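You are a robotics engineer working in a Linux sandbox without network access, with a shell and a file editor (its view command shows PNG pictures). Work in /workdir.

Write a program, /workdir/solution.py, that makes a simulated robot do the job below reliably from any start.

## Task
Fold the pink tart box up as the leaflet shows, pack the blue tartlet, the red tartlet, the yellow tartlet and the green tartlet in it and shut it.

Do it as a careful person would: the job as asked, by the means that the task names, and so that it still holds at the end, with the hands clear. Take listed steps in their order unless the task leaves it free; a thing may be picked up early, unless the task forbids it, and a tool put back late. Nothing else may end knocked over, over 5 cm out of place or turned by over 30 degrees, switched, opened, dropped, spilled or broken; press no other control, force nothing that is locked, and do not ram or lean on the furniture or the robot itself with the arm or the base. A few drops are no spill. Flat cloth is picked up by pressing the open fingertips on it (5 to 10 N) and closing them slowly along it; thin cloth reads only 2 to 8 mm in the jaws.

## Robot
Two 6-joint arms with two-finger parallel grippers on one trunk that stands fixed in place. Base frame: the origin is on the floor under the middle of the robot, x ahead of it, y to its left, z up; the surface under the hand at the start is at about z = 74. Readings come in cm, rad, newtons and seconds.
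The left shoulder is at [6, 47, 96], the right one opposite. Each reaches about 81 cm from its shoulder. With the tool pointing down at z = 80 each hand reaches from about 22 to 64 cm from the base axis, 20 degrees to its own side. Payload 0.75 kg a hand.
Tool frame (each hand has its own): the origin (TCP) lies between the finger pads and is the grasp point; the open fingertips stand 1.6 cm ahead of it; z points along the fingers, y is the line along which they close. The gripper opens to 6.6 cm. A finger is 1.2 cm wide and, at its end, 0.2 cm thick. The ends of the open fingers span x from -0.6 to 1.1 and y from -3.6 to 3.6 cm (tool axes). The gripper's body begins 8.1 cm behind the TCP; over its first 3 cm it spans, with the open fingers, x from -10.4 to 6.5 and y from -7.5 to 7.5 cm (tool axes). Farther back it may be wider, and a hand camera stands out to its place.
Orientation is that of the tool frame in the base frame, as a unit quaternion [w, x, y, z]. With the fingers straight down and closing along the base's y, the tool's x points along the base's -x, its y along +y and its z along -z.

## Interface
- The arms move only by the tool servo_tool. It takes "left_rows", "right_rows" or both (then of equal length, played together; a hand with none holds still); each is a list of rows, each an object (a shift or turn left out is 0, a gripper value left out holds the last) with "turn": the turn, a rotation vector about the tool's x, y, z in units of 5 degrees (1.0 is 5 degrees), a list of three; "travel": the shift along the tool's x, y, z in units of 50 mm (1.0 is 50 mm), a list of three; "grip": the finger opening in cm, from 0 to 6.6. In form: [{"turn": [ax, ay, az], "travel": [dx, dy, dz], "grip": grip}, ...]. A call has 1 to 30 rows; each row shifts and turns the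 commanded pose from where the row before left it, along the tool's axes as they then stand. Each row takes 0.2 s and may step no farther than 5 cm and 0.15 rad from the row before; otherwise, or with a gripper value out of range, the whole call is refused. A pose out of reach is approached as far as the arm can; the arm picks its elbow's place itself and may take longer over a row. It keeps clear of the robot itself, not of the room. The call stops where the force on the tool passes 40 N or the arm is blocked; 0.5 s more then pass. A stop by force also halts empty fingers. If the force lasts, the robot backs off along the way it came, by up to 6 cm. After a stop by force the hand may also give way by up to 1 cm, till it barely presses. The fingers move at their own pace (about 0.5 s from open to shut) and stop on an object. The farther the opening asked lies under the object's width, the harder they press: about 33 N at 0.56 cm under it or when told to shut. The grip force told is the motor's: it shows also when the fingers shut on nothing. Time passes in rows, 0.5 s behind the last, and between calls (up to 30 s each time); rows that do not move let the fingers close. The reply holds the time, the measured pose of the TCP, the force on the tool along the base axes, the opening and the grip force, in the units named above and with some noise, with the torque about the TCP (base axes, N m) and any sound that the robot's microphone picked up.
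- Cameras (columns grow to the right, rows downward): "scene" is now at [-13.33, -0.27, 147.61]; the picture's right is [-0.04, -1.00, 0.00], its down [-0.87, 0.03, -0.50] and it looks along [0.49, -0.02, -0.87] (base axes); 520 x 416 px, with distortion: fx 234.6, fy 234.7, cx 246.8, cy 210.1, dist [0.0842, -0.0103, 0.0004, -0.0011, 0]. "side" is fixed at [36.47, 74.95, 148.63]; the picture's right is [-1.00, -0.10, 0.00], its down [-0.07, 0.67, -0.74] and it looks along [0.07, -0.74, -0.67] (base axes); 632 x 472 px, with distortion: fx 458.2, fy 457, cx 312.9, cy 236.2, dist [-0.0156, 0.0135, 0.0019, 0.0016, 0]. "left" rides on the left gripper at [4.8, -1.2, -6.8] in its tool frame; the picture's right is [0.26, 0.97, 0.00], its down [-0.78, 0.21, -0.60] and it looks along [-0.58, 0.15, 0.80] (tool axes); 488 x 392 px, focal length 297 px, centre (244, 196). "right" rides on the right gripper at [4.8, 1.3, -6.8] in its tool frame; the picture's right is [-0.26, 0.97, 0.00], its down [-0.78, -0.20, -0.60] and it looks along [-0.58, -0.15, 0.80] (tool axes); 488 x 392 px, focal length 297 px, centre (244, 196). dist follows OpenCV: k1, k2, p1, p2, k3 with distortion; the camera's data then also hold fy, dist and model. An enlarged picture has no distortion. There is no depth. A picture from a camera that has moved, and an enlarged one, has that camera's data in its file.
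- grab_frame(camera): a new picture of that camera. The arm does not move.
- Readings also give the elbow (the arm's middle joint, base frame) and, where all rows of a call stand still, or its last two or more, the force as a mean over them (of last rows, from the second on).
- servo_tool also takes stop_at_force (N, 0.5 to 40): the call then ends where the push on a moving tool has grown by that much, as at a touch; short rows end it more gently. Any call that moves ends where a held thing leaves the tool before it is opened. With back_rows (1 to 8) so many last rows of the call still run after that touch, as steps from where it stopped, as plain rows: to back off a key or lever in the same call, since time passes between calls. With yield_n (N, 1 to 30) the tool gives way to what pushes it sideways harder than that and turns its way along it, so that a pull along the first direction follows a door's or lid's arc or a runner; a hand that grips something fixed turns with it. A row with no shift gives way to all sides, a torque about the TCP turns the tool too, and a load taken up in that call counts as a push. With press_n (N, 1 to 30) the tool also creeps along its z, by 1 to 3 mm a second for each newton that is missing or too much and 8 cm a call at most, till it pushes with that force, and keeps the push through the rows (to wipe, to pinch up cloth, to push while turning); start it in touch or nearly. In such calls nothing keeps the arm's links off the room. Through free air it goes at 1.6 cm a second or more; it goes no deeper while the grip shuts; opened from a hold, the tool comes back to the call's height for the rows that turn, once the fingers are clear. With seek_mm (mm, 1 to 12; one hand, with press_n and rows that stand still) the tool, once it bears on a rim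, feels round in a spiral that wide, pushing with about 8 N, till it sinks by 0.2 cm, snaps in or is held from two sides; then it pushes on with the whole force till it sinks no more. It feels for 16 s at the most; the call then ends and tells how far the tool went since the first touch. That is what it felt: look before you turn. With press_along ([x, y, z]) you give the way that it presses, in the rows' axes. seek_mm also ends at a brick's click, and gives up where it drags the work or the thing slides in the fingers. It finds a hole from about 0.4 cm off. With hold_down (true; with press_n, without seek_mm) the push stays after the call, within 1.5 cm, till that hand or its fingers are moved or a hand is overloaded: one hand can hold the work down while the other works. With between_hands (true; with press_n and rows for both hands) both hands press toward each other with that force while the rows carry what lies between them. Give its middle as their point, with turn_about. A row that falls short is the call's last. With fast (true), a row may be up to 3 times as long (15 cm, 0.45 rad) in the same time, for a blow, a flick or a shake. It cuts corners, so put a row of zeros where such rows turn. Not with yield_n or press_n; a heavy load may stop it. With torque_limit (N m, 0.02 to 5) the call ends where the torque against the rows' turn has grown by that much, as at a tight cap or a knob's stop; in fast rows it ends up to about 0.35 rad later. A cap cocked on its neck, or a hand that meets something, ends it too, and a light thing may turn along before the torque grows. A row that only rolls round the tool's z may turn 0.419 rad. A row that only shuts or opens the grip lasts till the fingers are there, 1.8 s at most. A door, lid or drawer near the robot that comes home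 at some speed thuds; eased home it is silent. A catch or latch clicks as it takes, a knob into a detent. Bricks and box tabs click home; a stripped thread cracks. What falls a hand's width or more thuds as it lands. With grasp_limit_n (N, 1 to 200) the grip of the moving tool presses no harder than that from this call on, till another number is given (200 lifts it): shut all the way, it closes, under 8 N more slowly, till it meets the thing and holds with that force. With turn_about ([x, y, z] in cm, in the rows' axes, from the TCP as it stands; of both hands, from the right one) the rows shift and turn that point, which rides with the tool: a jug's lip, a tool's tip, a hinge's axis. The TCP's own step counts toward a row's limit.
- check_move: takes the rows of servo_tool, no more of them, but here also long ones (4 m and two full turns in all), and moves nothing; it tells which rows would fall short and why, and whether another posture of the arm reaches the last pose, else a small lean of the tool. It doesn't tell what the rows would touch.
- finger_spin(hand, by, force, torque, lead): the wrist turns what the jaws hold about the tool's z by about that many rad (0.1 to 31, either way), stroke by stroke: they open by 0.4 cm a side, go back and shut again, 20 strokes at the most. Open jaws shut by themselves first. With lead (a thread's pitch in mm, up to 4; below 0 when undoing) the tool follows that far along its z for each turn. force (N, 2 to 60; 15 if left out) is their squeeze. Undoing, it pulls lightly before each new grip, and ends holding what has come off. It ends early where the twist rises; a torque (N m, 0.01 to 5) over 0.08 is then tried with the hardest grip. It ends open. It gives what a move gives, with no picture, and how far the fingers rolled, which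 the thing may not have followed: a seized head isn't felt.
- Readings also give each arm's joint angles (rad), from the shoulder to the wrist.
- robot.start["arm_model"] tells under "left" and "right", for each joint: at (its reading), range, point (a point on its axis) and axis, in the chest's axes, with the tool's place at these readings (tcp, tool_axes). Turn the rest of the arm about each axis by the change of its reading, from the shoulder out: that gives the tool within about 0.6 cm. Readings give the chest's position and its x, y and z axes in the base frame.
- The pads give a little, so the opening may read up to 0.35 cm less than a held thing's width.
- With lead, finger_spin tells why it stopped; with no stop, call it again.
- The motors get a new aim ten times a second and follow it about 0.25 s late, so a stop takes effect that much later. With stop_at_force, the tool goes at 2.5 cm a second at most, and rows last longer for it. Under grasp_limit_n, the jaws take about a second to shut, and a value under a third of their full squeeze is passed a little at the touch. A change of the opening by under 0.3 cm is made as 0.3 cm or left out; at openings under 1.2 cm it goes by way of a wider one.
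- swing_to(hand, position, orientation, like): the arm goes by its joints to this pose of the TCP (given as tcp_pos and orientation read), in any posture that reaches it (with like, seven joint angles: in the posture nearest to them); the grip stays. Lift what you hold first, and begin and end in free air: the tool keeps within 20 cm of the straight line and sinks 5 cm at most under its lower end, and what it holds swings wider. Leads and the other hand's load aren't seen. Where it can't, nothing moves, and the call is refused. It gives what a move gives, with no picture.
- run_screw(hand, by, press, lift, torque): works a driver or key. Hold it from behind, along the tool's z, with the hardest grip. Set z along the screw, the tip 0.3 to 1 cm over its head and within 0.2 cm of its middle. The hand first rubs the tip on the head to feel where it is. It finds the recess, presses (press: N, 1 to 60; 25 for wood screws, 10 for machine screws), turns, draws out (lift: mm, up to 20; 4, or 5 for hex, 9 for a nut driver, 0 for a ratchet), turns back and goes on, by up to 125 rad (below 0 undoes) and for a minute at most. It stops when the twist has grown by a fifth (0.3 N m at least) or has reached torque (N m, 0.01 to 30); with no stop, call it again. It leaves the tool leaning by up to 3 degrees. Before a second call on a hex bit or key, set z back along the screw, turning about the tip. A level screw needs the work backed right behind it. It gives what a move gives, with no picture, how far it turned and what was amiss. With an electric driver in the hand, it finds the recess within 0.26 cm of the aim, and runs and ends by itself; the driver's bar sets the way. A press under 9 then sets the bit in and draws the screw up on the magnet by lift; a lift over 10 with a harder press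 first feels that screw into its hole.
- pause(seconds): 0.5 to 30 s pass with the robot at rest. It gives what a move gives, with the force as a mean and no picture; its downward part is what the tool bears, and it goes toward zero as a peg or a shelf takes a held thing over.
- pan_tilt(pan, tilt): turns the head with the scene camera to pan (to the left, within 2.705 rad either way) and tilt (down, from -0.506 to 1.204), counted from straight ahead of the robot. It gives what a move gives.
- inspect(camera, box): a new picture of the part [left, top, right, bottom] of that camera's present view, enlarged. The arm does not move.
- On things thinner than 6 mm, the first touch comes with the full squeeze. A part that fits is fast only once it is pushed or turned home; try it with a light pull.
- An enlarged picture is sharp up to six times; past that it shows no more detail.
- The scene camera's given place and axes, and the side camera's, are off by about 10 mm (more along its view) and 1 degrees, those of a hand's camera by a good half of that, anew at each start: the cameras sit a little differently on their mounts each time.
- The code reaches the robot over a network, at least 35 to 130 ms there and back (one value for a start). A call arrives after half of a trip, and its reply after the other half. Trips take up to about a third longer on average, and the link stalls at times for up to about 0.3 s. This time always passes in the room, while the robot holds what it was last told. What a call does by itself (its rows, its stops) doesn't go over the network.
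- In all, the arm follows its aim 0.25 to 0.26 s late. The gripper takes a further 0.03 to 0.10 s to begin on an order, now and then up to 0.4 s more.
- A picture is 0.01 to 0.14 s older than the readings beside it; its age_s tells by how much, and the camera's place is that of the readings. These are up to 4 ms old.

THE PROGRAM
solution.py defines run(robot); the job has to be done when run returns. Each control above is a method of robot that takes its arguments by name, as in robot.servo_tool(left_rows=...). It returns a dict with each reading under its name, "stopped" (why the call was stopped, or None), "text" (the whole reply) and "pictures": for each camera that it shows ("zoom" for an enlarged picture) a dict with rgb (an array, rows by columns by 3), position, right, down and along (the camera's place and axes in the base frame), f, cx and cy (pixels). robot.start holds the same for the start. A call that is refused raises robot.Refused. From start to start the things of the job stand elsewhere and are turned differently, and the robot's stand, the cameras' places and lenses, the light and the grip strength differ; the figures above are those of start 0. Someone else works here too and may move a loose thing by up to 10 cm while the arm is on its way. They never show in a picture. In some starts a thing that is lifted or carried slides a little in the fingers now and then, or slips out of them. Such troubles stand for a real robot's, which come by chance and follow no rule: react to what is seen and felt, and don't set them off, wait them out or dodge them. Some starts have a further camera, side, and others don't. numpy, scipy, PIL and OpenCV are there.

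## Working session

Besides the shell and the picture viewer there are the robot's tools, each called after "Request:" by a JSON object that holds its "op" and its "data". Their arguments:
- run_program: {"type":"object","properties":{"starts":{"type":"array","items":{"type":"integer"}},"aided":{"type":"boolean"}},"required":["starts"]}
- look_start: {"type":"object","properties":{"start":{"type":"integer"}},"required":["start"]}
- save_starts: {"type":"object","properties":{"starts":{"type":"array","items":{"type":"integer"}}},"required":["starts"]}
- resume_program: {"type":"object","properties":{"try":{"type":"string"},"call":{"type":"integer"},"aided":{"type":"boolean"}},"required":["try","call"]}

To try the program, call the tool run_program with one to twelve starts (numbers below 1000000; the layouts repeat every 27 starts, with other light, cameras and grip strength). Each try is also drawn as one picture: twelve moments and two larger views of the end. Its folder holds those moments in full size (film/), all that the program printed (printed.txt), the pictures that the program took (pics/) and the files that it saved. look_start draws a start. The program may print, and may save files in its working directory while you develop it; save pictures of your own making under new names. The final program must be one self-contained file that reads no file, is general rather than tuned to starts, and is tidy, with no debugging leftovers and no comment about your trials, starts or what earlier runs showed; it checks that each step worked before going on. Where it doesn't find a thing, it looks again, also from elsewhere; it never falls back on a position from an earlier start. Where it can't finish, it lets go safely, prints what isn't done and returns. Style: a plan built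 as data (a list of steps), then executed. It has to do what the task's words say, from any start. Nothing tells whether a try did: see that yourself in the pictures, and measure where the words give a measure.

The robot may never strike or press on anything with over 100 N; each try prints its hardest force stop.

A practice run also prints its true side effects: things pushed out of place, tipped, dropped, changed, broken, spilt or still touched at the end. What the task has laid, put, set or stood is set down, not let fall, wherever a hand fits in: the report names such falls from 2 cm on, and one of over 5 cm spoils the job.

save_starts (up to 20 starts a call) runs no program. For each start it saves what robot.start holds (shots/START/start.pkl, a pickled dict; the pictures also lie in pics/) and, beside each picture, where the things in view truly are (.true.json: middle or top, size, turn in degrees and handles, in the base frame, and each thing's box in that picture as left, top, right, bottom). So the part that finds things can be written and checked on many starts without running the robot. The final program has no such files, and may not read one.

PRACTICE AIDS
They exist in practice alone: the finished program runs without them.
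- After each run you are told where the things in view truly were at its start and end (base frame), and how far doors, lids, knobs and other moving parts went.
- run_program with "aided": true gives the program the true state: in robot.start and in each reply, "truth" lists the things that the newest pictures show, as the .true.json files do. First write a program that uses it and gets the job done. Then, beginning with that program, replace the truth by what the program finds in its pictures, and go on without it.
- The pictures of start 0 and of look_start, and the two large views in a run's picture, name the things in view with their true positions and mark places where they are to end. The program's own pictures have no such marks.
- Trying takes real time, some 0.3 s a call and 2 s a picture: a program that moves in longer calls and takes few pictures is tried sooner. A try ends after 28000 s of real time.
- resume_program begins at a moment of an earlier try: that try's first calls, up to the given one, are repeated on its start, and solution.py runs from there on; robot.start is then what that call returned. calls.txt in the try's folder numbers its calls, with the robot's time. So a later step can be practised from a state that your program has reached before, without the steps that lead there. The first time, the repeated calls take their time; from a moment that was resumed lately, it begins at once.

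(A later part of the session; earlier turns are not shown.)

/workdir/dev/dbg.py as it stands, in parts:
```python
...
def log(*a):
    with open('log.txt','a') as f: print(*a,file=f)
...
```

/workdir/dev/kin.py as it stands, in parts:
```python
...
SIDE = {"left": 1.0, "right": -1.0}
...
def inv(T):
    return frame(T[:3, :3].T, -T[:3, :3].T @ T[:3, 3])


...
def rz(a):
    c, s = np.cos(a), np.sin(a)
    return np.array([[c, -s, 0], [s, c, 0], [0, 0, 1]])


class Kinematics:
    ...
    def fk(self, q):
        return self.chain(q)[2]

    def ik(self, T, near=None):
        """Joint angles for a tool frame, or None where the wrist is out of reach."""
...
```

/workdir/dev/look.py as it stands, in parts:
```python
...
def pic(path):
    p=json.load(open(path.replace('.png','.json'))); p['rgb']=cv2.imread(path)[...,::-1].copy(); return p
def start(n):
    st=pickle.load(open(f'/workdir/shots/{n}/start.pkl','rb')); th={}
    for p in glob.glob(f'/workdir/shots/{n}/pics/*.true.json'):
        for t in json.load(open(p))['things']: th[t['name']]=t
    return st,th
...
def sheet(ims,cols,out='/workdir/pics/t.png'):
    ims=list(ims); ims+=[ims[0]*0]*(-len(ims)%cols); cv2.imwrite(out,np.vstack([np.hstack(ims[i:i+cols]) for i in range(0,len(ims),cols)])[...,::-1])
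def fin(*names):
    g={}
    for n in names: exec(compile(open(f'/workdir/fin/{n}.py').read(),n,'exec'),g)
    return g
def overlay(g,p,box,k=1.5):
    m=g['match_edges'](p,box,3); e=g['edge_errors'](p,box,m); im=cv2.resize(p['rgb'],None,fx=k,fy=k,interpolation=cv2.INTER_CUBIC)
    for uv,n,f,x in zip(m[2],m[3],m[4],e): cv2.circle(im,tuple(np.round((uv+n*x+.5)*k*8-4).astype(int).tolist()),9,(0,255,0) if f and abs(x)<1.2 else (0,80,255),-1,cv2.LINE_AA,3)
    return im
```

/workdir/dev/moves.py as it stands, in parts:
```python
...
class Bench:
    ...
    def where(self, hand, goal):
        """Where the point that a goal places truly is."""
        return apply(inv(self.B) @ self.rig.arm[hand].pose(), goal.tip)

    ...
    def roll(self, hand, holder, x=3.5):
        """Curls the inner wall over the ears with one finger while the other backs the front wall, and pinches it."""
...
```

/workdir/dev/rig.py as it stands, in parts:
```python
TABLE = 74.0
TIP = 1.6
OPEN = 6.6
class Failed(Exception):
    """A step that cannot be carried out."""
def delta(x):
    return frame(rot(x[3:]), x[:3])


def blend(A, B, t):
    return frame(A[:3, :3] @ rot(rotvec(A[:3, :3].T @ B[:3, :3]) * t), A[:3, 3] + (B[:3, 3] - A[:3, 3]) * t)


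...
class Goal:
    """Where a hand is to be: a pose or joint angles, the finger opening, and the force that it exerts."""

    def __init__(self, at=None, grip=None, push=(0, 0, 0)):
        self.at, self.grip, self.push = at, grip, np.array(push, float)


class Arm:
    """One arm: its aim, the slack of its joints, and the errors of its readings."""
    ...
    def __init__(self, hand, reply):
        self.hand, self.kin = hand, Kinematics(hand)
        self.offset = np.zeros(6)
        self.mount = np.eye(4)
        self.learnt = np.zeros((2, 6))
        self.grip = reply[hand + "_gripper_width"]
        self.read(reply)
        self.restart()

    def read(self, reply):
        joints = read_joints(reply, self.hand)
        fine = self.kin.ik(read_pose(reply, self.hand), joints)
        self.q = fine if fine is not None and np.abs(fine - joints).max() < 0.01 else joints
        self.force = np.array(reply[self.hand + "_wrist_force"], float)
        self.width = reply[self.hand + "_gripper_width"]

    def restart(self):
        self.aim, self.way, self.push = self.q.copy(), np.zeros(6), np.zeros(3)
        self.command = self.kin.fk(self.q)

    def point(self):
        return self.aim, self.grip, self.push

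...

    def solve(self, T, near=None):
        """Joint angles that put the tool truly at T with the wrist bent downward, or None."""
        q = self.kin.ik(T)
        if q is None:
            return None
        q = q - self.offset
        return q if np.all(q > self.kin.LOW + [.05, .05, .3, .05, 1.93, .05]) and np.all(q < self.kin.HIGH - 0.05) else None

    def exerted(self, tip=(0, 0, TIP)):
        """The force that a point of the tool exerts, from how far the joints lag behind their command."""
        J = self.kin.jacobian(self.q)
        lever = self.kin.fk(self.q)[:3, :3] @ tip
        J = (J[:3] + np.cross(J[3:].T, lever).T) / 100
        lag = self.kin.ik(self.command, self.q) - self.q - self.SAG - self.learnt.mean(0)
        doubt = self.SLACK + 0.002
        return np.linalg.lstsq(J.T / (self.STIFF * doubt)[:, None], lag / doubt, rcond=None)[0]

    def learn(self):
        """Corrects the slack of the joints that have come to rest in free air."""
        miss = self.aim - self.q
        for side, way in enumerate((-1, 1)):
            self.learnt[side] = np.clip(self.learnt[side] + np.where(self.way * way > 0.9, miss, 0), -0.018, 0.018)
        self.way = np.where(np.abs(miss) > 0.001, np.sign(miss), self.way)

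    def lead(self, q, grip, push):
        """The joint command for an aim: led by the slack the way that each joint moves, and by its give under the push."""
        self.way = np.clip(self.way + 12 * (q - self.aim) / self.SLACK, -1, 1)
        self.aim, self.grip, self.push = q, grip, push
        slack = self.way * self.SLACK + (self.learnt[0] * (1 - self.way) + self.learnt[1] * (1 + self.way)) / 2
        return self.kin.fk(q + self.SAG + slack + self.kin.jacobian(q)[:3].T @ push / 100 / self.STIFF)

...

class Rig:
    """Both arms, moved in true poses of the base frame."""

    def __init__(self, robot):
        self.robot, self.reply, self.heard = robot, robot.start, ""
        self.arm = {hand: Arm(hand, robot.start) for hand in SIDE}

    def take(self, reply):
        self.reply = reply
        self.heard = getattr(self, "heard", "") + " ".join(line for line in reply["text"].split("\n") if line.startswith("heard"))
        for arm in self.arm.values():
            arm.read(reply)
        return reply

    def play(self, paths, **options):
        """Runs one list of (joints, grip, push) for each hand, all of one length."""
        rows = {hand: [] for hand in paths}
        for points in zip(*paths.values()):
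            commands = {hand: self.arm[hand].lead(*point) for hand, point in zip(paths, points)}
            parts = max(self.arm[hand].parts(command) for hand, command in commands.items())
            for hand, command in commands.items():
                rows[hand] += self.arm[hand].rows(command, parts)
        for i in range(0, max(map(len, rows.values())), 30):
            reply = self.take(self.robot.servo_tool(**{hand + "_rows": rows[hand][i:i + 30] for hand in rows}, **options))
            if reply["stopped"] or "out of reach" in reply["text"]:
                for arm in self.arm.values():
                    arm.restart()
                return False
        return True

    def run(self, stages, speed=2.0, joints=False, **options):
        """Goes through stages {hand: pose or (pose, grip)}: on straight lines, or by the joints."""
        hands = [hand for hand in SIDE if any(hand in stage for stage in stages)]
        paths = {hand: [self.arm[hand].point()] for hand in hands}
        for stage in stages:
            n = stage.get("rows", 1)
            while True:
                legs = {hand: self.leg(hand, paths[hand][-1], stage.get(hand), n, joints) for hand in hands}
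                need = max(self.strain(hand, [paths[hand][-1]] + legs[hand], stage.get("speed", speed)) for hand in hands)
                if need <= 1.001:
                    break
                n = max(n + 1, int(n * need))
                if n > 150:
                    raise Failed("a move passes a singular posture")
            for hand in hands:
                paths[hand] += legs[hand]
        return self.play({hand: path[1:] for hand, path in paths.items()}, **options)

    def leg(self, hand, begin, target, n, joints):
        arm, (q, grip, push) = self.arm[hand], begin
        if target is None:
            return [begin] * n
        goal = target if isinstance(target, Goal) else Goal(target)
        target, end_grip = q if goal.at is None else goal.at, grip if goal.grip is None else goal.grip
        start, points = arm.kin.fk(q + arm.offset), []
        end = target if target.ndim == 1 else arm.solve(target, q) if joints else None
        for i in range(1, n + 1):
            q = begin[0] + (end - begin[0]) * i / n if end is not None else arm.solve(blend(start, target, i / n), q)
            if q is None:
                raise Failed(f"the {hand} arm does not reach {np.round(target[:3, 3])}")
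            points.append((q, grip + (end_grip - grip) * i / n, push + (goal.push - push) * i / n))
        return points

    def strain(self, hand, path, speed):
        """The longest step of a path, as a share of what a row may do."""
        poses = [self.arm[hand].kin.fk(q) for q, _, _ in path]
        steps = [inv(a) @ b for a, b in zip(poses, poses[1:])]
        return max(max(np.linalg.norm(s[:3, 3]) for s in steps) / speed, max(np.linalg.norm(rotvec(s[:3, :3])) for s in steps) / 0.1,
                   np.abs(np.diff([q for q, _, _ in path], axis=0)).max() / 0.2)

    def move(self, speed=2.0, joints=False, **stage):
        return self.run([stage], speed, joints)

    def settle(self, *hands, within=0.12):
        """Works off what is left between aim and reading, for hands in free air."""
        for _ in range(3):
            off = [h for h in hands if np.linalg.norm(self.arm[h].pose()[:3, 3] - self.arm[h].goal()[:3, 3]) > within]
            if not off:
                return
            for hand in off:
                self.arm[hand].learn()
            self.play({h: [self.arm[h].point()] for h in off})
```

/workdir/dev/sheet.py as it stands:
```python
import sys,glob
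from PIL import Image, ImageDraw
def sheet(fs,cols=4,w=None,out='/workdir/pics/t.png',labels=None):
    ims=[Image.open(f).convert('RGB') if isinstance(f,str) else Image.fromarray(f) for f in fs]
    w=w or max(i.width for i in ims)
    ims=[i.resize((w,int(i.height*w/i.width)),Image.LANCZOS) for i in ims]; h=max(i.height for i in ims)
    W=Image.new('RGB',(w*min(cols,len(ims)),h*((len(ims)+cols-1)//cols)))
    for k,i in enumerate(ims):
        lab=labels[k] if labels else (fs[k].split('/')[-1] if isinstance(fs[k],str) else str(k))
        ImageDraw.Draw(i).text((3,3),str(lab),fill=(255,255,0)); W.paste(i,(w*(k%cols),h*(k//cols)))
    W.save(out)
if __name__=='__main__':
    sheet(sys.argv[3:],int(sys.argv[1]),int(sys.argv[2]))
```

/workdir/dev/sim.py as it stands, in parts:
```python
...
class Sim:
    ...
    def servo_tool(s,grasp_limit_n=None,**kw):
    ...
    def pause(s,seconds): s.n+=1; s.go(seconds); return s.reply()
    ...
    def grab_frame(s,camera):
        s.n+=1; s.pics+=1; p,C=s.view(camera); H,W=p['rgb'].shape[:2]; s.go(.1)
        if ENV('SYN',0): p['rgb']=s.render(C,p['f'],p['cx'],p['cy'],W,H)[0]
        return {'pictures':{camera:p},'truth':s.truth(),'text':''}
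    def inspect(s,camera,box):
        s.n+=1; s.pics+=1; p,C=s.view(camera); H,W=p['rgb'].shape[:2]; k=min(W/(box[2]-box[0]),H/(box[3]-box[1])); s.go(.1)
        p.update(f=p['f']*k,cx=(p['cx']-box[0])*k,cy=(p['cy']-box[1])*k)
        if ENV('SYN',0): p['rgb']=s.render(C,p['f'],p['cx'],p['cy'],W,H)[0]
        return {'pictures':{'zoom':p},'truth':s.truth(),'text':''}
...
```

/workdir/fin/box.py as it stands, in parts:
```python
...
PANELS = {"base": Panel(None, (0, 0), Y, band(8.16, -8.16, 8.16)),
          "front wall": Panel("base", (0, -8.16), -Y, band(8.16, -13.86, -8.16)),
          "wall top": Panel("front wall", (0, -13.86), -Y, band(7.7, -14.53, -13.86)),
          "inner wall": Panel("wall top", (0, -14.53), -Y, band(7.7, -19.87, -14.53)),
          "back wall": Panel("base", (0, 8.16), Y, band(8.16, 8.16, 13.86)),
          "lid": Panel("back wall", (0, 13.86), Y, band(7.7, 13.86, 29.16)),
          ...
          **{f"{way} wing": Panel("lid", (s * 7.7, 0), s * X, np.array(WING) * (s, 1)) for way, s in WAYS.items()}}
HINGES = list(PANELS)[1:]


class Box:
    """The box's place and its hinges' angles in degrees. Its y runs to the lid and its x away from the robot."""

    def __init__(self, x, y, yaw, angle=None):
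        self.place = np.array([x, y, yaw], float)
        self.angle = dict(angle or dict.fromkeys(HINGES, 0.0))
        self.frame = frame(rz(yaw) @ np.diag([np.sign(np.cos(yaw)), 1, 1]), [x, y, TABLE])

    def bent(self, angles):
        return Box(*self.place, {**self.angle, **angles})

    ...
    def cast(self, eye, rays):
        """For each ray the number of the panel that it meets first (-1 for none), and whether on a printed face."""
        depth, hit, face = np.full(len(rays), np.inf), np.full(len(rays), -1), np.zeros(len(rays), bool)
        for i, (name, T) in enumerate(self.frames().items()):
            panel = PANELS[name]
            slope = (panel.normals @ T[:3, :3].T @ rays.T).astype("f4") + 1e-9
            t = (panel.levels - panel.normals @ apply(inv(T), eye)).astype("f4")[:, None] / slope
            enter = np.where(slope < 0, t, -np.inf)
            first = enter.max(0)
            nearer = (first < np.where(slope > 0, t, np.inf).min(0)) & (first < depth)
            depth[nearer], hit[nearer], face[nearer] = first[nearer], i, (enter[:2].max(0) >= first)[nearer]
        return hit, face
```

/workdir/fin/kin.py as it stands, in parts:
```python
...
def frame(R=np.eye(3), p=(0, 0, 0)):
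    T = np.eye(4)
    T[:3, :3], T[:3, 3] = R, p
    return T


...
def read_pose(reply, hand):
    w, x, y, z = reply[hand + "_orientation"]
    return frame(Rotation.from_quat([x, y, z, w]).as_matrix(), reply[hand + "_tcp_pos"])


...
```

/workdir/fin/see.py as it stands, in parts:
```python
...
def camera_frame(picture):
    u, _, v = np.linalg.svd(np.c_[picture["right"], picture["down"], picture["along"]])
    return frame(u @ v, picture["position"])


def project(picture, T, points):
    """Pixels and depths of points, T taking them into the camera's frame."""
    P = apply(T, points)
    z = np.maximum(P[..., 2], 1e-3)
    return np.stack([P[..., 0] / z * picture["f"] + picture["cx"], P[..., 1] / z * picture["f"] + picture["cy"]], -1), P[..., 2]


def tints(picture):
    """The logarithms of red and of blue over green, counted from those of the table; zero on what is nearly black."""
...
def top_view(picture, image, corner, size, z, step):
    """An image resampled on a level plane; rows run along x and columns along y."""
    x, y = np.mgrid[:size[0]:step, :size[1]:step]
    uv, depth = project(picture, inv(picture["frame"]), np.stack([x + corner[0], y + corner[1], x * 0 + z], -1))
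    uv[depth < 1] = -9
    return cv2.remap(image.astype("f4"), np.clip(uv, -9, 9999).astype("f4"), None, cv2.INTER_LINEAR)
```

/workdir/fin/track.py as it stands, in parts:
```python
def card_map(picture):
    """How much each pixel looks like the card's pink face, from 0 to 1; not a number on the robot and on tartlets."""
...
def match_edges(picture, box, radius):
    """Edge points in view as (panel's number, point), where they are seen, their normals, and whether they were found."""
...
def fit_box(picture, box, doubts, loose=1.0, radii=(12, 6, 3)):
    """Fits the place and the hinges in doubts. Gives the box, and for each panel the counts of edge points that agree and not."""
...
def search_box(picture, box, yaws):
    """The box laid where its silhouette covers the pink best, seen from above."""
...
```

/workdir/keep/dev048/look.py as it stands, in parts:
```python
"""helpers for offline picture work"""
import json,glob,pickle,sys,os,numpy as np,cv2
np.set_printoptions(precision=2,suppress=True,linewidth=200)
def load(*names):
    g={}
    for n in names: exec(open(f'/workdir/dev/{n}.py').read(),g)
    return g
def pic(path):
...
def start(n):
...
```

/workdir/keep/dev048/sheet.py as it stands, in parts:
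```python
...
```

```bash
cd /workdir; python3 - <<'E'
s=open('fin/box.py').read()
s=s.replace('''HINGES = list(PANELS)[1:]
''','''HINGES = list(PANELS)[1:]


def printed_faces(name):
    """Which faces of a panel are pink: the two large ones and the folds, but not the cut edges."""
    panel = PANELS[name]
    middles = (panel.corners + np.roll(panel.corners, -1, 0)) / 2
    hinged = [other for other in map(PANELS.get, HINGES) if other is panel or other.parent == name]
    return np.r_[True, True, np.any([np.abs((middles - other.root) @ other.out) < 0.01 for other in hinged], 0)]


PRINTED = {name: printed_faces(name) for name in PANELS}
''').replace("(enter[:2].max(0) >= first)[nearer]","PRINTED[name][enter[:, nearer].argmax(0)]")
open('fin/box.py','w').write(s)
E
cat >> dev/look.py <<'E'
def undist(g,p):
    p=dict(p)
    if 'dist' in p:
        K=np.array([[p['f'],0,p['cx']],[0,p.get('fy',p['f']),p['cy']],[0,0,1]]); N=K.copy(); N[1,1]=p['f']; p['rgb']=cv2.undistort(p['rgb'],K,np.array(p.pop('dist')),None,N)
    p['frame']=g['camera_frame'](p); return p
E
cat > /tmp/t2.py <<'E'
import sys,time; sys.path.insert(0,'/workdir/dev')
from look import *
g=fin('kin','box','see','track'); globals().update(g)
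ims=[]
for n in (20,7,0,11,3,16):
    st,th=start(n); p=undist(g,st['pictures']['scene'])
    im=top_view(p,p['rgb'],(15,-75),(70,150),TABLE,.25).astype('u1')
    t=top_view(p,tints(p),(15,-75),(70,150),TABLE,.25); l=im[...,1]/p['table']
    plain=(np.abs(t)<0.07).all(-1)&(l>.55)&(l<1.3)
    ims+=[im[::-1,::-1],np.dstack([plain*255]*3).astype('u1')[::-1,::-1]]
sheet([cv2.resize(i,None,fx=.7,fy=.7,interpolation=cv2.INTER_AREA) for i in ims],4)
E
python3 /tmp/t2.py
```

```text
(no output)
```

View /workdir/pics/t.png

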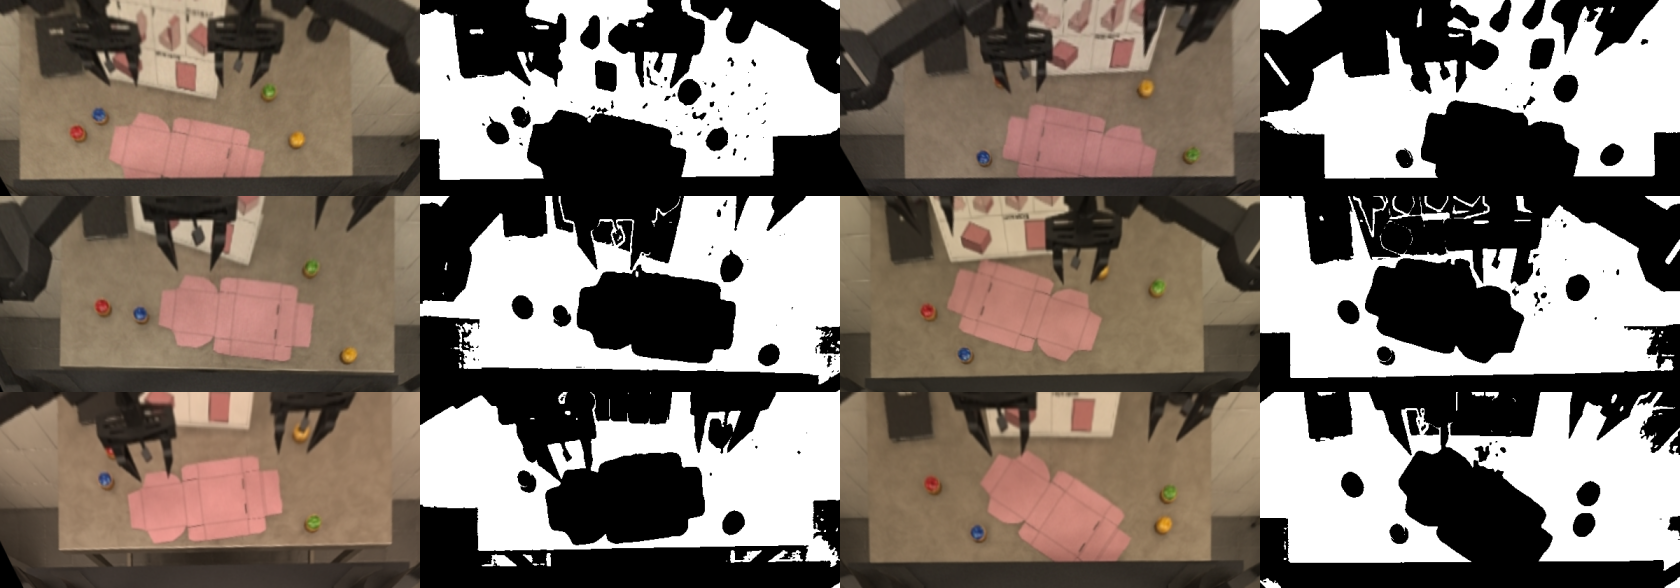

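```bash
cd /workdir; python3 - <<'E'
s=open('dev/rig.py').read()
s=s.replace("TABLE = 74.0\n","")
s=s.replace('''    """Where a hand is to be: a pose or joint angles, the finger opening, and the force that it exerts."""

    def __init__(self, at=None, grip=None, push=(0, 0, 0)):
        self.at, self.grip, self.push = at, grip, np.array(push, float)
''','''    """Where a hand is to be: a pose or joint angles, the finger opening, the force it exerts, and the tool's point that counts."""

    def __init__(self, at=None, grip=None, push=(0, 0, 0), tip=(0, 0, TIP)):
        self.at, self.grip, self.push, self.tip = at, grip, np.array(push, float), np.array(tip, float)
''')
s=s.replace('''        self.mount = np.eye(4)
''','''        self.camera, self.mount = inv(read_pose(reply, hand)) @ camera_frame(reply["pictures"][hand]), np.eye(4)
''')
a=s.index("    def exerted("); b=s.index("    def learn(")
s=s[:a]+s[b:]
s=s.replace("    def solve(self, T, near=None):","    def solve(self, T):").replace("arm.solve(target, q)","arm.solve(target)").replace("arm.solve(blend(start, target, i / n), q)","arm.solve(blend(start, target, i / n))")
a=s.index("class Rig:"); b=s.index("    def play(")
s=s[:a]+'''class Rig:
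    """Both arms, moved in true poses of the base frame, and the cameras."""

    def __init__(self, robot):
        self.robot, self.heard = robot, ""
        self.arm = {hand: Arm(hand, robot.start) for hand in SIDE}
        self.scene, self.scene_mount = robot.start["pictures"]["scene"], np.eye(4)

    def take(self, reply):
        self.heard += " ".join(line for line in reply["text"].split("\\n") if line.startswith("heard"))
        for arm in self.arm.values():
            arm.read(reply)
        return reply

    def wait(self, seconds):
        self.take(self.robot.pause(seconds=seconds))

    def eye(self, picture):
        """The true frame of the camera that took a picture."""
        if "hand" not in picture:
            return picture["told"] @ self.scene_mount
        arm = self.arm[picture["hand"]]
        return arm.kin.fk(picture["q"] + arm.offset) @ arm.camera @ arm.mount

    def hand_picture(self, hand):
        arm = self.arm[hand]
        picture = dict(self.robot.grab_frame(camera=hand)["pictures"][hand], hand=hand)
        q = arm.kin.ik(camera_frame(picture) @ inv(arm.camera), arm.q)
        picture["q"] = q if q is not None and np.abs(q - arm.q).max() < 0.02 else arm.q
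        return dict(picture, frame=self.eye(picture))

    def scene_picture(self, points):
        """An enlarged picture from the head that takes in some points."""
        uv = project(self.scene, inv(camera_frame(self.scene)), points)[0]
        size = np.array(self.scene["rgb"].shape[1::-1])
        half = np.minimum((np.ptp(uv, axis=0) * 1.06 / size).max(), 1) * size / 2
        middle = np.clip((uv.min(0) + uv.max(0)) / 2, half, size - half)
        picture = dict(self.robot.inspect(camera="scene", box=np.r_[middle - half, middle + half].astype(int).tolist())["pictures"]["zoom"])
        picture["told"] = camera_frame(picture)
        return dict(picture, frame=self.eye(picture))

'''+s[b:]
a=s.index("    def play("); b=s.index("    def leg(")
s=s[:a]+'''    def play(self, paths, **options):
        """Runs one list of (joints, grip, push) for each hand, all of one length."""
        rows = {hand: [] for hand in paths}
        for points in zip(*paths.values()):
            commands = {hand: self.arm[hand].lead(*point) for hand, point in zip(paths, points)}
            parts = max(self.arm[hand].parts(command) for hand, command in commands.items())
            for hand, command in commands.items():
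                rows[hand] += self.arm[hand].rows(command, parts)
        for i in range(0, max(map(len, rows.values())), 30):
            try:
                reply = self.take(self.robot.servo_tool(**{hand + "_rows": rows[hand][i:i + 30] for hand in rows}, **options))
                trouble = reply["stopped"] or "out of reach" in reply["text"] and "out of reach"
            except self.robot.Refused as refusal:
                trouble = str(refusal)
            if trouble:
                for arm in self.arm.values():
                    arm.restart()
                raise Failed(f"a move was stopped: {trouble}")

    def run(self, stages, speed=2.0, joints=False, rows=1, **options):
        """Goes through stages {hand: goal}, on straight lines or by the joints, each in so many rows at least."""
        hands = [hand for hand in SIDE if any(hand in stage for stage in stages)]
        paths = {hand: [self.arm[hand].point()] for hand in hands}
        for stage in stages:
            n = rows
            while True:
                legs = {hand: self.leg(hand, paths[hand][-1], stage.get(hand), n, joints) for hand in hands}
                need = max(self.strain(hand, [paths[hand][-1]] + legs[hand], speed) for hand in hands)
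                if need <= 1.001:
                    break
                n = max(n + 1, int(n * need))
                if n > 150:
                    raise Failed("a move passes a singular posture")
            for hand in hands:
                paths[hand] += legs[hand]
        self.play({hand: path[1:] for hand, path in paths.items()}, **options)

'''+s[b:]
s=s.replace('''    def leg(self, hand, begin, target, n, joints):
        arm, (q, grip, push) = self.arm[hand], begin
        if target is None:
            return [begin] * n
        goal = target if isinstance(target, Goal) else Goal(target)
''','''    def leg(self, hand, begin, goal, n, joints):
        arm, (q, grip, push) = self.arm[hand], begin
        if goal is None:
            return [begin] * n
''')
a=s.index("    def move("); b=s.index("    def settle(")
s=s[:a]+s[b:]
open('fin/rig.py','w').write(s)
E
cat > fin/calib.py <<'E'
def rim_errors(picture, T, match):
    """How far the flat blank's edge points lie from where they are seen, T taking them into the camera's frame."""
    return ((project(picture, T, match[1])[0] - match[2]) * match[3]).sum(1)


def match_blank(picture, box, radii):
    """The flat blank's edge points that a picture shows, whatever the error of the camera's place; None if they do not fit."""
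    told, x = picture["frame"], np.zeros(6)
    for radius in radii:
        picture["frame"] = told @ inv(delta(x))
        match = match_edges(picture, box, radius)
        found = [v[match[4]] for v in match]
        if len(found[0]) < 20:
            return None

        def errors(x):
            return rim_errors(picture, delta(x) @ inv(told) @ box.frame, found)
        x = least_squares(lambda x: np.r_[errors(x), x / [2, 2, 2, .1, .1, .1] * radius / 6], x,
                          loss="cauchy", f_scale=max(0.7, radius / 5), x_scale=[1, 1, 1, .03, .03, .03]).x
    good = np.abs(errors(x)) < 1.0
    return [v[good] for v in found] if good.sum() > max(40, 0.6 * len(match[0])) else None


class Calibration:
    """Finds the joints' offsets and the cameras' true mounts from views of the flat blank, wherever it has lain."""
    ARM = np.r_[np.radians([1.2, 0.5, 0.5, 2.5, 2.5, 2.5]), 0.5, 0.5, 0.8, 0.007, 0.007, 0.007]
    SPREAD = np.r_[ARM, ARM, 0.8, 0.8, 1.3, 0.015, 0.015, 0.015]
    BLANK = np.array([5, 5, 0.2])

    def __init__(self, rig):
        self.rig, self.x, self.places, self.views = rig, np.zeros(len(self.SPREAD)), [], []

    def add_place(self, box):
        self.places.append(box.place)
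        self.x = np.r_[self.x, 0, 0, 0]

    def add_view(self, picture, box, radii):
        match = match_blank(picture, box, radii)
        if match:
            self.views.append(({k: v for k, v in picture.items() if k not in ("rgb", "tint", "card")}, match, len(self.places) - 1))
        return bool(match)

    def use(self, x):
        errors = x[:30] * self.SPREAD
        for arm, part in zip(self.rig.arm.values(), (errors[:12], errors[12:24])):
            arm.offset, arm.mount = part[:6], delta(part[6:])
        self.rig.scene_mount = delta(errors[24:])
        return [Box(*place) for place in self.places + x[30:].reshape(-1, 3) * self.BLANK]

    def errors(self, x):
        boxes = self.use(x)
        return np.concatenate([rim_errors(picture, inv(self.rig.eye(picture)) @ boxes[i].frame, match) / 2 for picture, match, i in self.views] + [x])

    def adjust(self):
        """Explains all views at once; gives the blank where it lies now."""
        self.x = least_squares(self.errors, self.x, loss="soft_l1", max_nfev=15).x
        return self.use(self.x)[-1]
E
cat > /tmp/t3.py <<'E'
import sys,time; sys.path.insert(0,'/workdir/dev')
from look import *
g=fin('kin','box','see','track','rig','calib'); globals().update(g)
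class R:
    def __init__(s,st): s.start=st
ims=[]
for run in ('016_start25','012_start3','012_start9','014_start106','014_start133','014_start52','014_start79'):
    n=int(run.split('start')[1]); st,th=start(n); rig=Rig(R(st)); c=Calibration(rig); t=time.time()
    p=undist(g,st['pictures']['scene']); p['told']=p['frame']
    box=search_box(p,Box(40,0,0),np.radians(np.arange(0,360,4))); box,v=fit_box(p,box,{}); c.add_place(box); ok=[c.add_view(p,box,(6,3))]
    fs=sorted(glob.glob(f'/workdir/runs/{run}/pics/*left.png')+glob.glob(f'/workdir/runs/{run}/pics/*right.png'))[2:12]
    for i,f in enumerate(fs):
        h=f.split('_')[-1][:-4]; q=pic(f); q['hand']=h; arm=rig.arm[h]; q['q']=arm.kin.ik(camera_frame(q)@inv(arm.camera)); q['frame']=rig.eye(q)
        ok.append(c.add_view(q,box,(40,25,12,6,3)))
        if run.startswith('016') and i<6: ims.append(overlay(g,q,box,1))
        if i%2: box=c.adjust()
    e=c.errors(c.x)[:-len(c.x)]*2; b=th['pink tart box']
    print(run,np.array(ok)*1,[len(v[1][0]) for v in c.views],'rms %.2f'%np.sqrt((e**2).mean()),box.place*[1,1,57.3]-[*b['centre'][:2],b['yaw']],round(time.time()-t,1))
    print('   ',np.degrees(rig.arm['left'].offset),np.degrees(rig.arm['right'].offset),c.x[24:30])
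sheet(ims,3)
E
python3 /tmp/t3.py; head -5 runs/016_start25/log.txt runs/016_start25/printed.txt
```

```text
016_start25 [1 1 1 1 1 1 1 1 1 1 1] [194, 146, 114, 141, 145, 99, 70, 154, 121, 73, 67] rms 0.45 [ 0.83 -0.03  0.21] 3.4
    [ 1.16  0.13 -0.07 -2.68 -2.98  1.72] [ 1.11  0.98 -0.83 -3.55 -1.86 -1.71] [ 0.33 -0.49  1.76  0.2  -0.32  0.03]
012_start3 [1 1 1 1 1 1 1 1 1 1 0] [247, 142, 121, 137, 157, 78, 73, 151, 143, 65] rms 0.47 [ 0.05 -0.21  0.18] 2.9
    [-0.74 -0.17 -0.    2.95 -0.43  4.01] [-0.09  0.09 -0.06 -0.25  0.37 -0.81] [-0.11  0.26  0.08 -0.55 -0.85  1.02]
012_start9 [1 1 1 1 1 1 1 1 1 1 1] [261, 144, 99, 137, 158, 80, 77, 145, 129, 65, 65] rms 0.46 [ 0.09 -0.33  0.33] 3.1
    [-0.46 -0.16  0.07  2.36 -0.62  0.32] [ 1.18  0.34 -0.01 -3.83 -0.3   4.46] [ 0.54  0.07  0.81 -0.11  0.65 -0.96]
014_start106 [1 1 1 1 1 1 1 1 1 1 1] [192, 134, 121, 143, 161, 102, 73, 154, 123, 74, 69] rms 0.52 [0.73 0.23 0.06] 2.7
    [ 1.02  0.    0.13 -2.7  -2.9   1.34] [ 1.36  1.37 -1.22 -3.46 -1.87 -1.45] [ 0.1  -0.07  0.97 -0.03 -0.11  0.39]
014_start133 [1 1 1 1 1 1 1 1 1 1 1] [188, 157, 114, 151, 168, 107, 79, 146, 129, 73, 68] rms 0.51 [ 0.59  0.12 -0.1 ] 2.6
    [ 1.24  0.01  0.15 -2.78 -3.04  1.23] [ 1.45  0.86 -0.65 -3.6  -2.11 -1.34] [ 0.09  0.02  0.36 -0.45 -0.09 -0.41]
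014_start52 [1 1 1 1 1 1 1 1 1 1 0] [193, 149, 119, 146, 153, 107, 84, 155, 121, 75] rms 0.48 [ 0.67 -0.04 -0.31] 2.9
    [ 1.22  0.14 -0.14 -2.71 -2.76  0.89] [ 1.26  0.47 -0.22 -3.47 -2.18 -0.77] [ 0.12  0.11  2.5  -1.01 -0.42 -0.53]
014_start79 [1 1 1 1 1 1 1 1 1 1 0] [194, 158, 117, 147, 156, 112, 86, 151, 114, 72] rms 0.48 [ 0.76 -0.01 -0.03] 2.8
    [ 1.2   0.08 -0.12 -2.71 -2.85  0.79] [ 1.18  0.64 -0.48 -3.55 -2.02 -1.9 ] [-0.19 -1.01  1.63  0.29 -0.25  0.43]
==> runs/016_start25/log.txt <==
snapshot 15
#20 hover aim [14.27 -1.    1.31] is [14.1  -1.07  1.04] 6.59 [ 9.  4. -3.] [37.1, -6.0, 74.1] 5.0 t0 | 
#21 plant aim [14.27 -1.    0.31] is [14.25 -0.86  0.2 ] 6.56 [-4. -4.  6.] [37.1, -6.0, 74.1] 5.0 t0 | 
#22 close aim [13.68 -1.05  0.38] is [13.79 -0.96  0.2 ] 5.38 [-6. -3.  5.] [37.1, -6.0, 74.1] 5.0 t0 | 
#24 close aim [13.28 -1.08  0.43] is [13.65 -1.15  0.21] 4.67 [ 2. -1.  4.] [37.1, -6.0, 74.1] 5.0 t0 | 

==> runs/016_start25/printed.txt <==
```

View /workdir/pics/t.png

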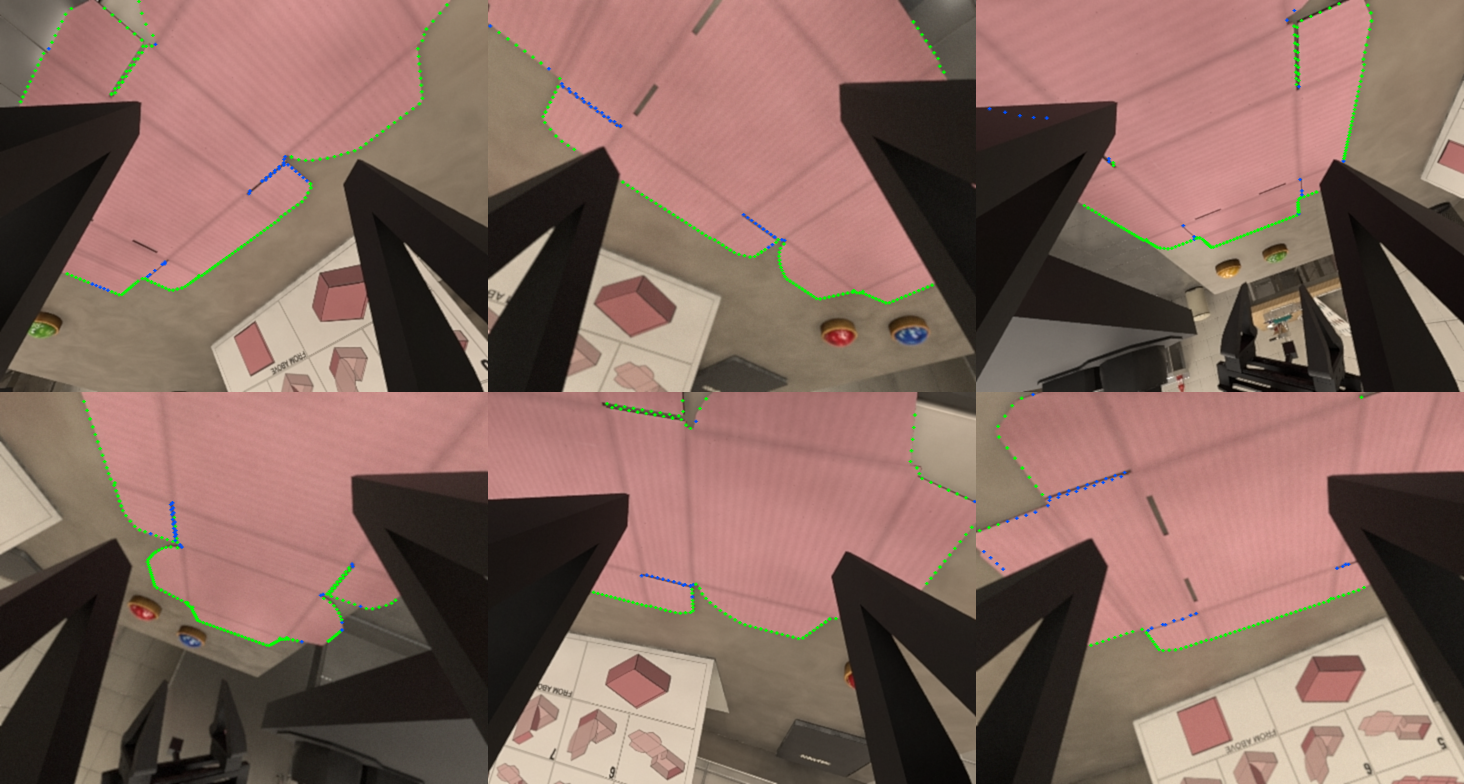

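```bash
cd /workdir; ls shots/20/pics shots/7/pics | tr '\n' ' '; python3 dev/sheet.py 3 560 $(ls shots/20/pics/*side.png shots/7/pics/*side.png shots/3/pics/*side.png shots/20/pics/*left.png shots/20/pics/*right.png shots/20/pics/*scene.png 2>/dev/null)
```

```text
shots/20/pics: 000_left.json 000_left.png 000_left.true.json 000_right.json 000_right.png 000_right.true.json 000_scene.json 000_scene.png 000_scene.true.json 000_side.json 000_side.png 000_side.true.json  shots/7/pics: 000_left.json 000_left.png 000_left.true.json 000_right.json 000_right.png 000_right.true.json 000_scene.json 000_scene.png 000_scene.true.json 000_side.json 000_side.png 000_side.true.json 
```

View /workdir/pics/t.png

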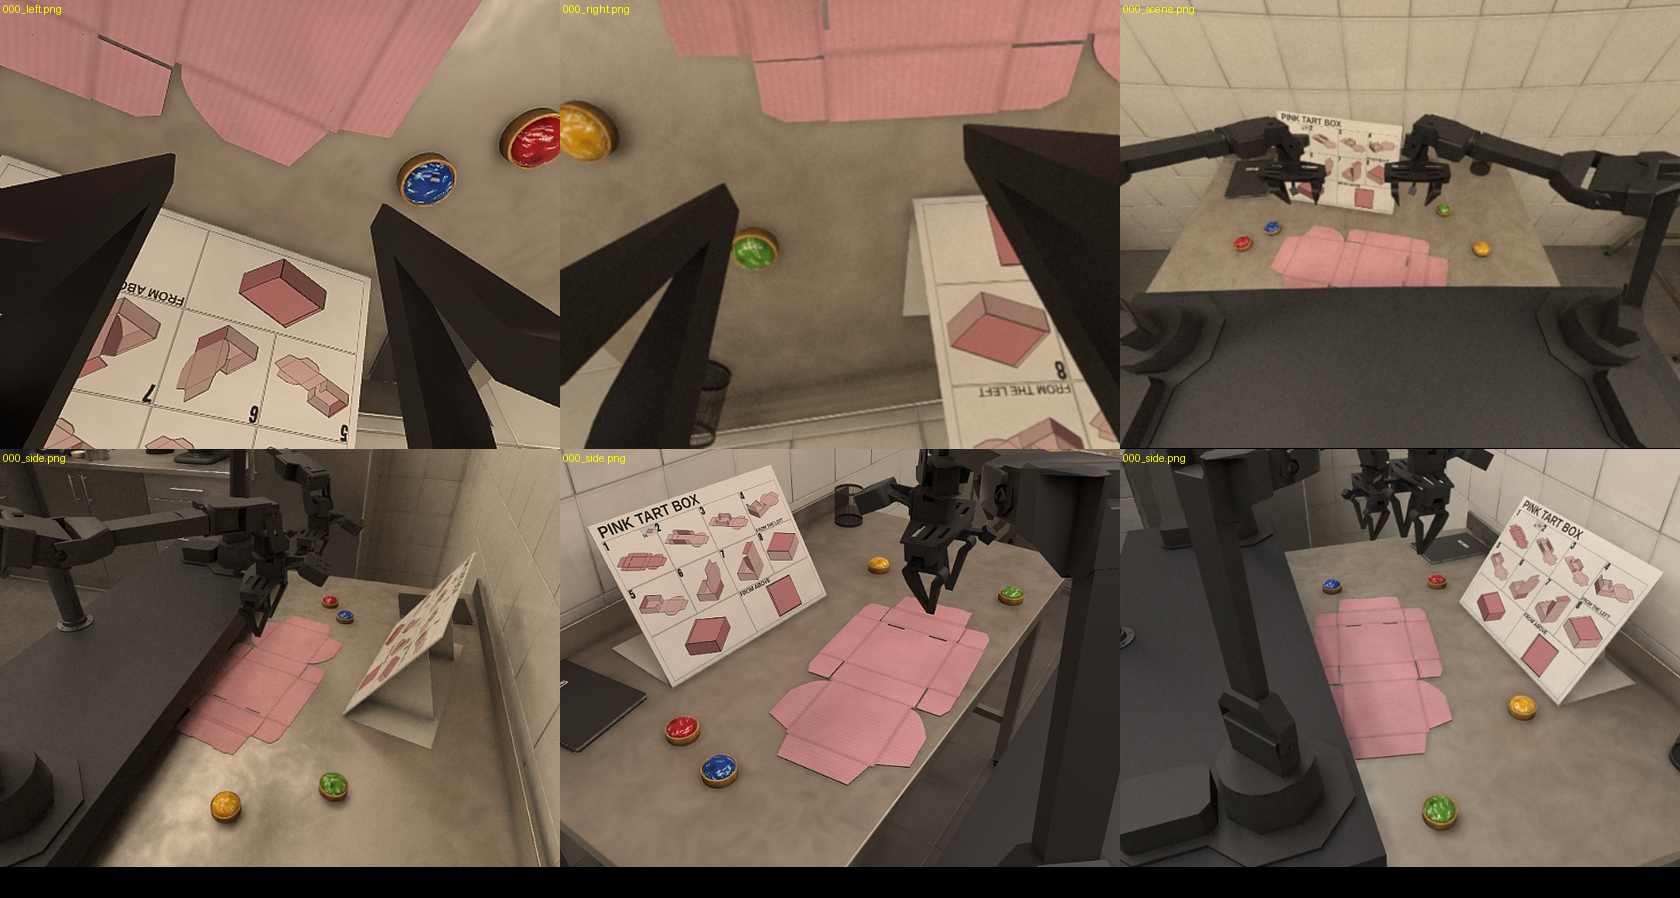

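```bash
cd /workdir; cat > /tmp/t4.py <<'E'
import sys,time; sys.path.insert(0,'/workdir/dev')
from look import *
g=fin('kin','box','see','track'); globals().update(g)
for n,uv in((7,[(113,237),(266,147),(211,16),(28,79)]),(3,[(339,155),(441,255),(541,126),(403,47)])):
    st,th=start(n); p=st['pictures']['side']; uv=np.array(uv)*p['rgb'].shape[1]/560
    def P(x): 
        a=rz(x[2])@Y*x[3]/2; u=rz(x[2])@[np.cos(x[5]),0,np.sin(x[5])]*x[4]; c=np.r_[x[:2],74]; return np.array([c+a,c-a,c-a+u,c+a+u])
    r=least_squares(lambda x:(project(p,inv(camera_frame(p)),P(x))[0]-uv).ravel(),[60,0,0,40,35,1]); print(r.x*[1,1,57.3,1,1,57.3],r.fun)
def leaflet(picture):
    corner,step=np.array([40.,-70.]),0.5
    light=np.log(top_view(picture,picture['rgb'][...,1],corner,(50,140),TABLE,step)+8)
    light[top_view(picture,np.nan_to_num(card_map(picture)),corner,(50,140),TABLE,step)>2]=np.nan
    rise=np.nan_to_num(np.clip(np.roll(light,-2,0)-np.roll(light,2,0),-.15,.15))*(np.minimum(np.roll(light,-2,0),np.roll(light,2,0))>np.log(.55*picture['table'])); rise[:2]=rise[-2:]=0
    options=[]
    for a in np.radians(np.arange(-30,31,2)):
        line=np.zeros((101,101),'f4')
        for t,w in zip(np.arange(-48,48.1,.5),np.where(np.abs(np.arange(-48,48.1,.5))<40,1,-.7)): line[int(round(50-t*np.sin(a))),int(round(50+t*np.cos(a)))]=w
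        sc=cv2.filter2D(rise,-1,line/80,borderType=cv2.BORDER_CONSTANT); options.append((sc.max(),*(corner+np.array(np.unravel_index(sc.argmax(),sc.shape))*step),a))
    return max(options)
ims=[]
for n in range(27):
    st,th=start(n); p=undist(g,st['pictures']['scene']); tints(p); s,x,y,a=leaflet(p)
    im=top_view(p,p['rgb'],(15,-70),(75,140),TABLE,.5).astype('u1').copy(); e=[((y+k*20*np.cos(a)+70)*2,(x-k*20*np.sin(a)-15)*2) for k in(-1,1)]
    cv2.line(im,*[tuple(int(v) for v in q) for q in e],(0,255,0),1); im=im[::-1,::-1].copy(); cv2.putText(im,'%d: %.2f %.0f %.0f %.0f'%(n,s,x,y,np.degrees(a)),(2,146),0,.4,(255,255,0)); ims.append(im)
sheet(ims,6)
E
python3 /tmp/t4.py
```

```text
[ 21.59   4.79 123.25  49.64  34.89  62.3 ] [ 1.83  0.79 -1.9  -1.44  1.94  3.56 -1.78 -2.35]
[  41.    -11.94 -302.39  -38.3    26.39  121.85] [-0.99 -1.22  0.97  1.23 -1.04 -1.02  1.14  1.01]
```

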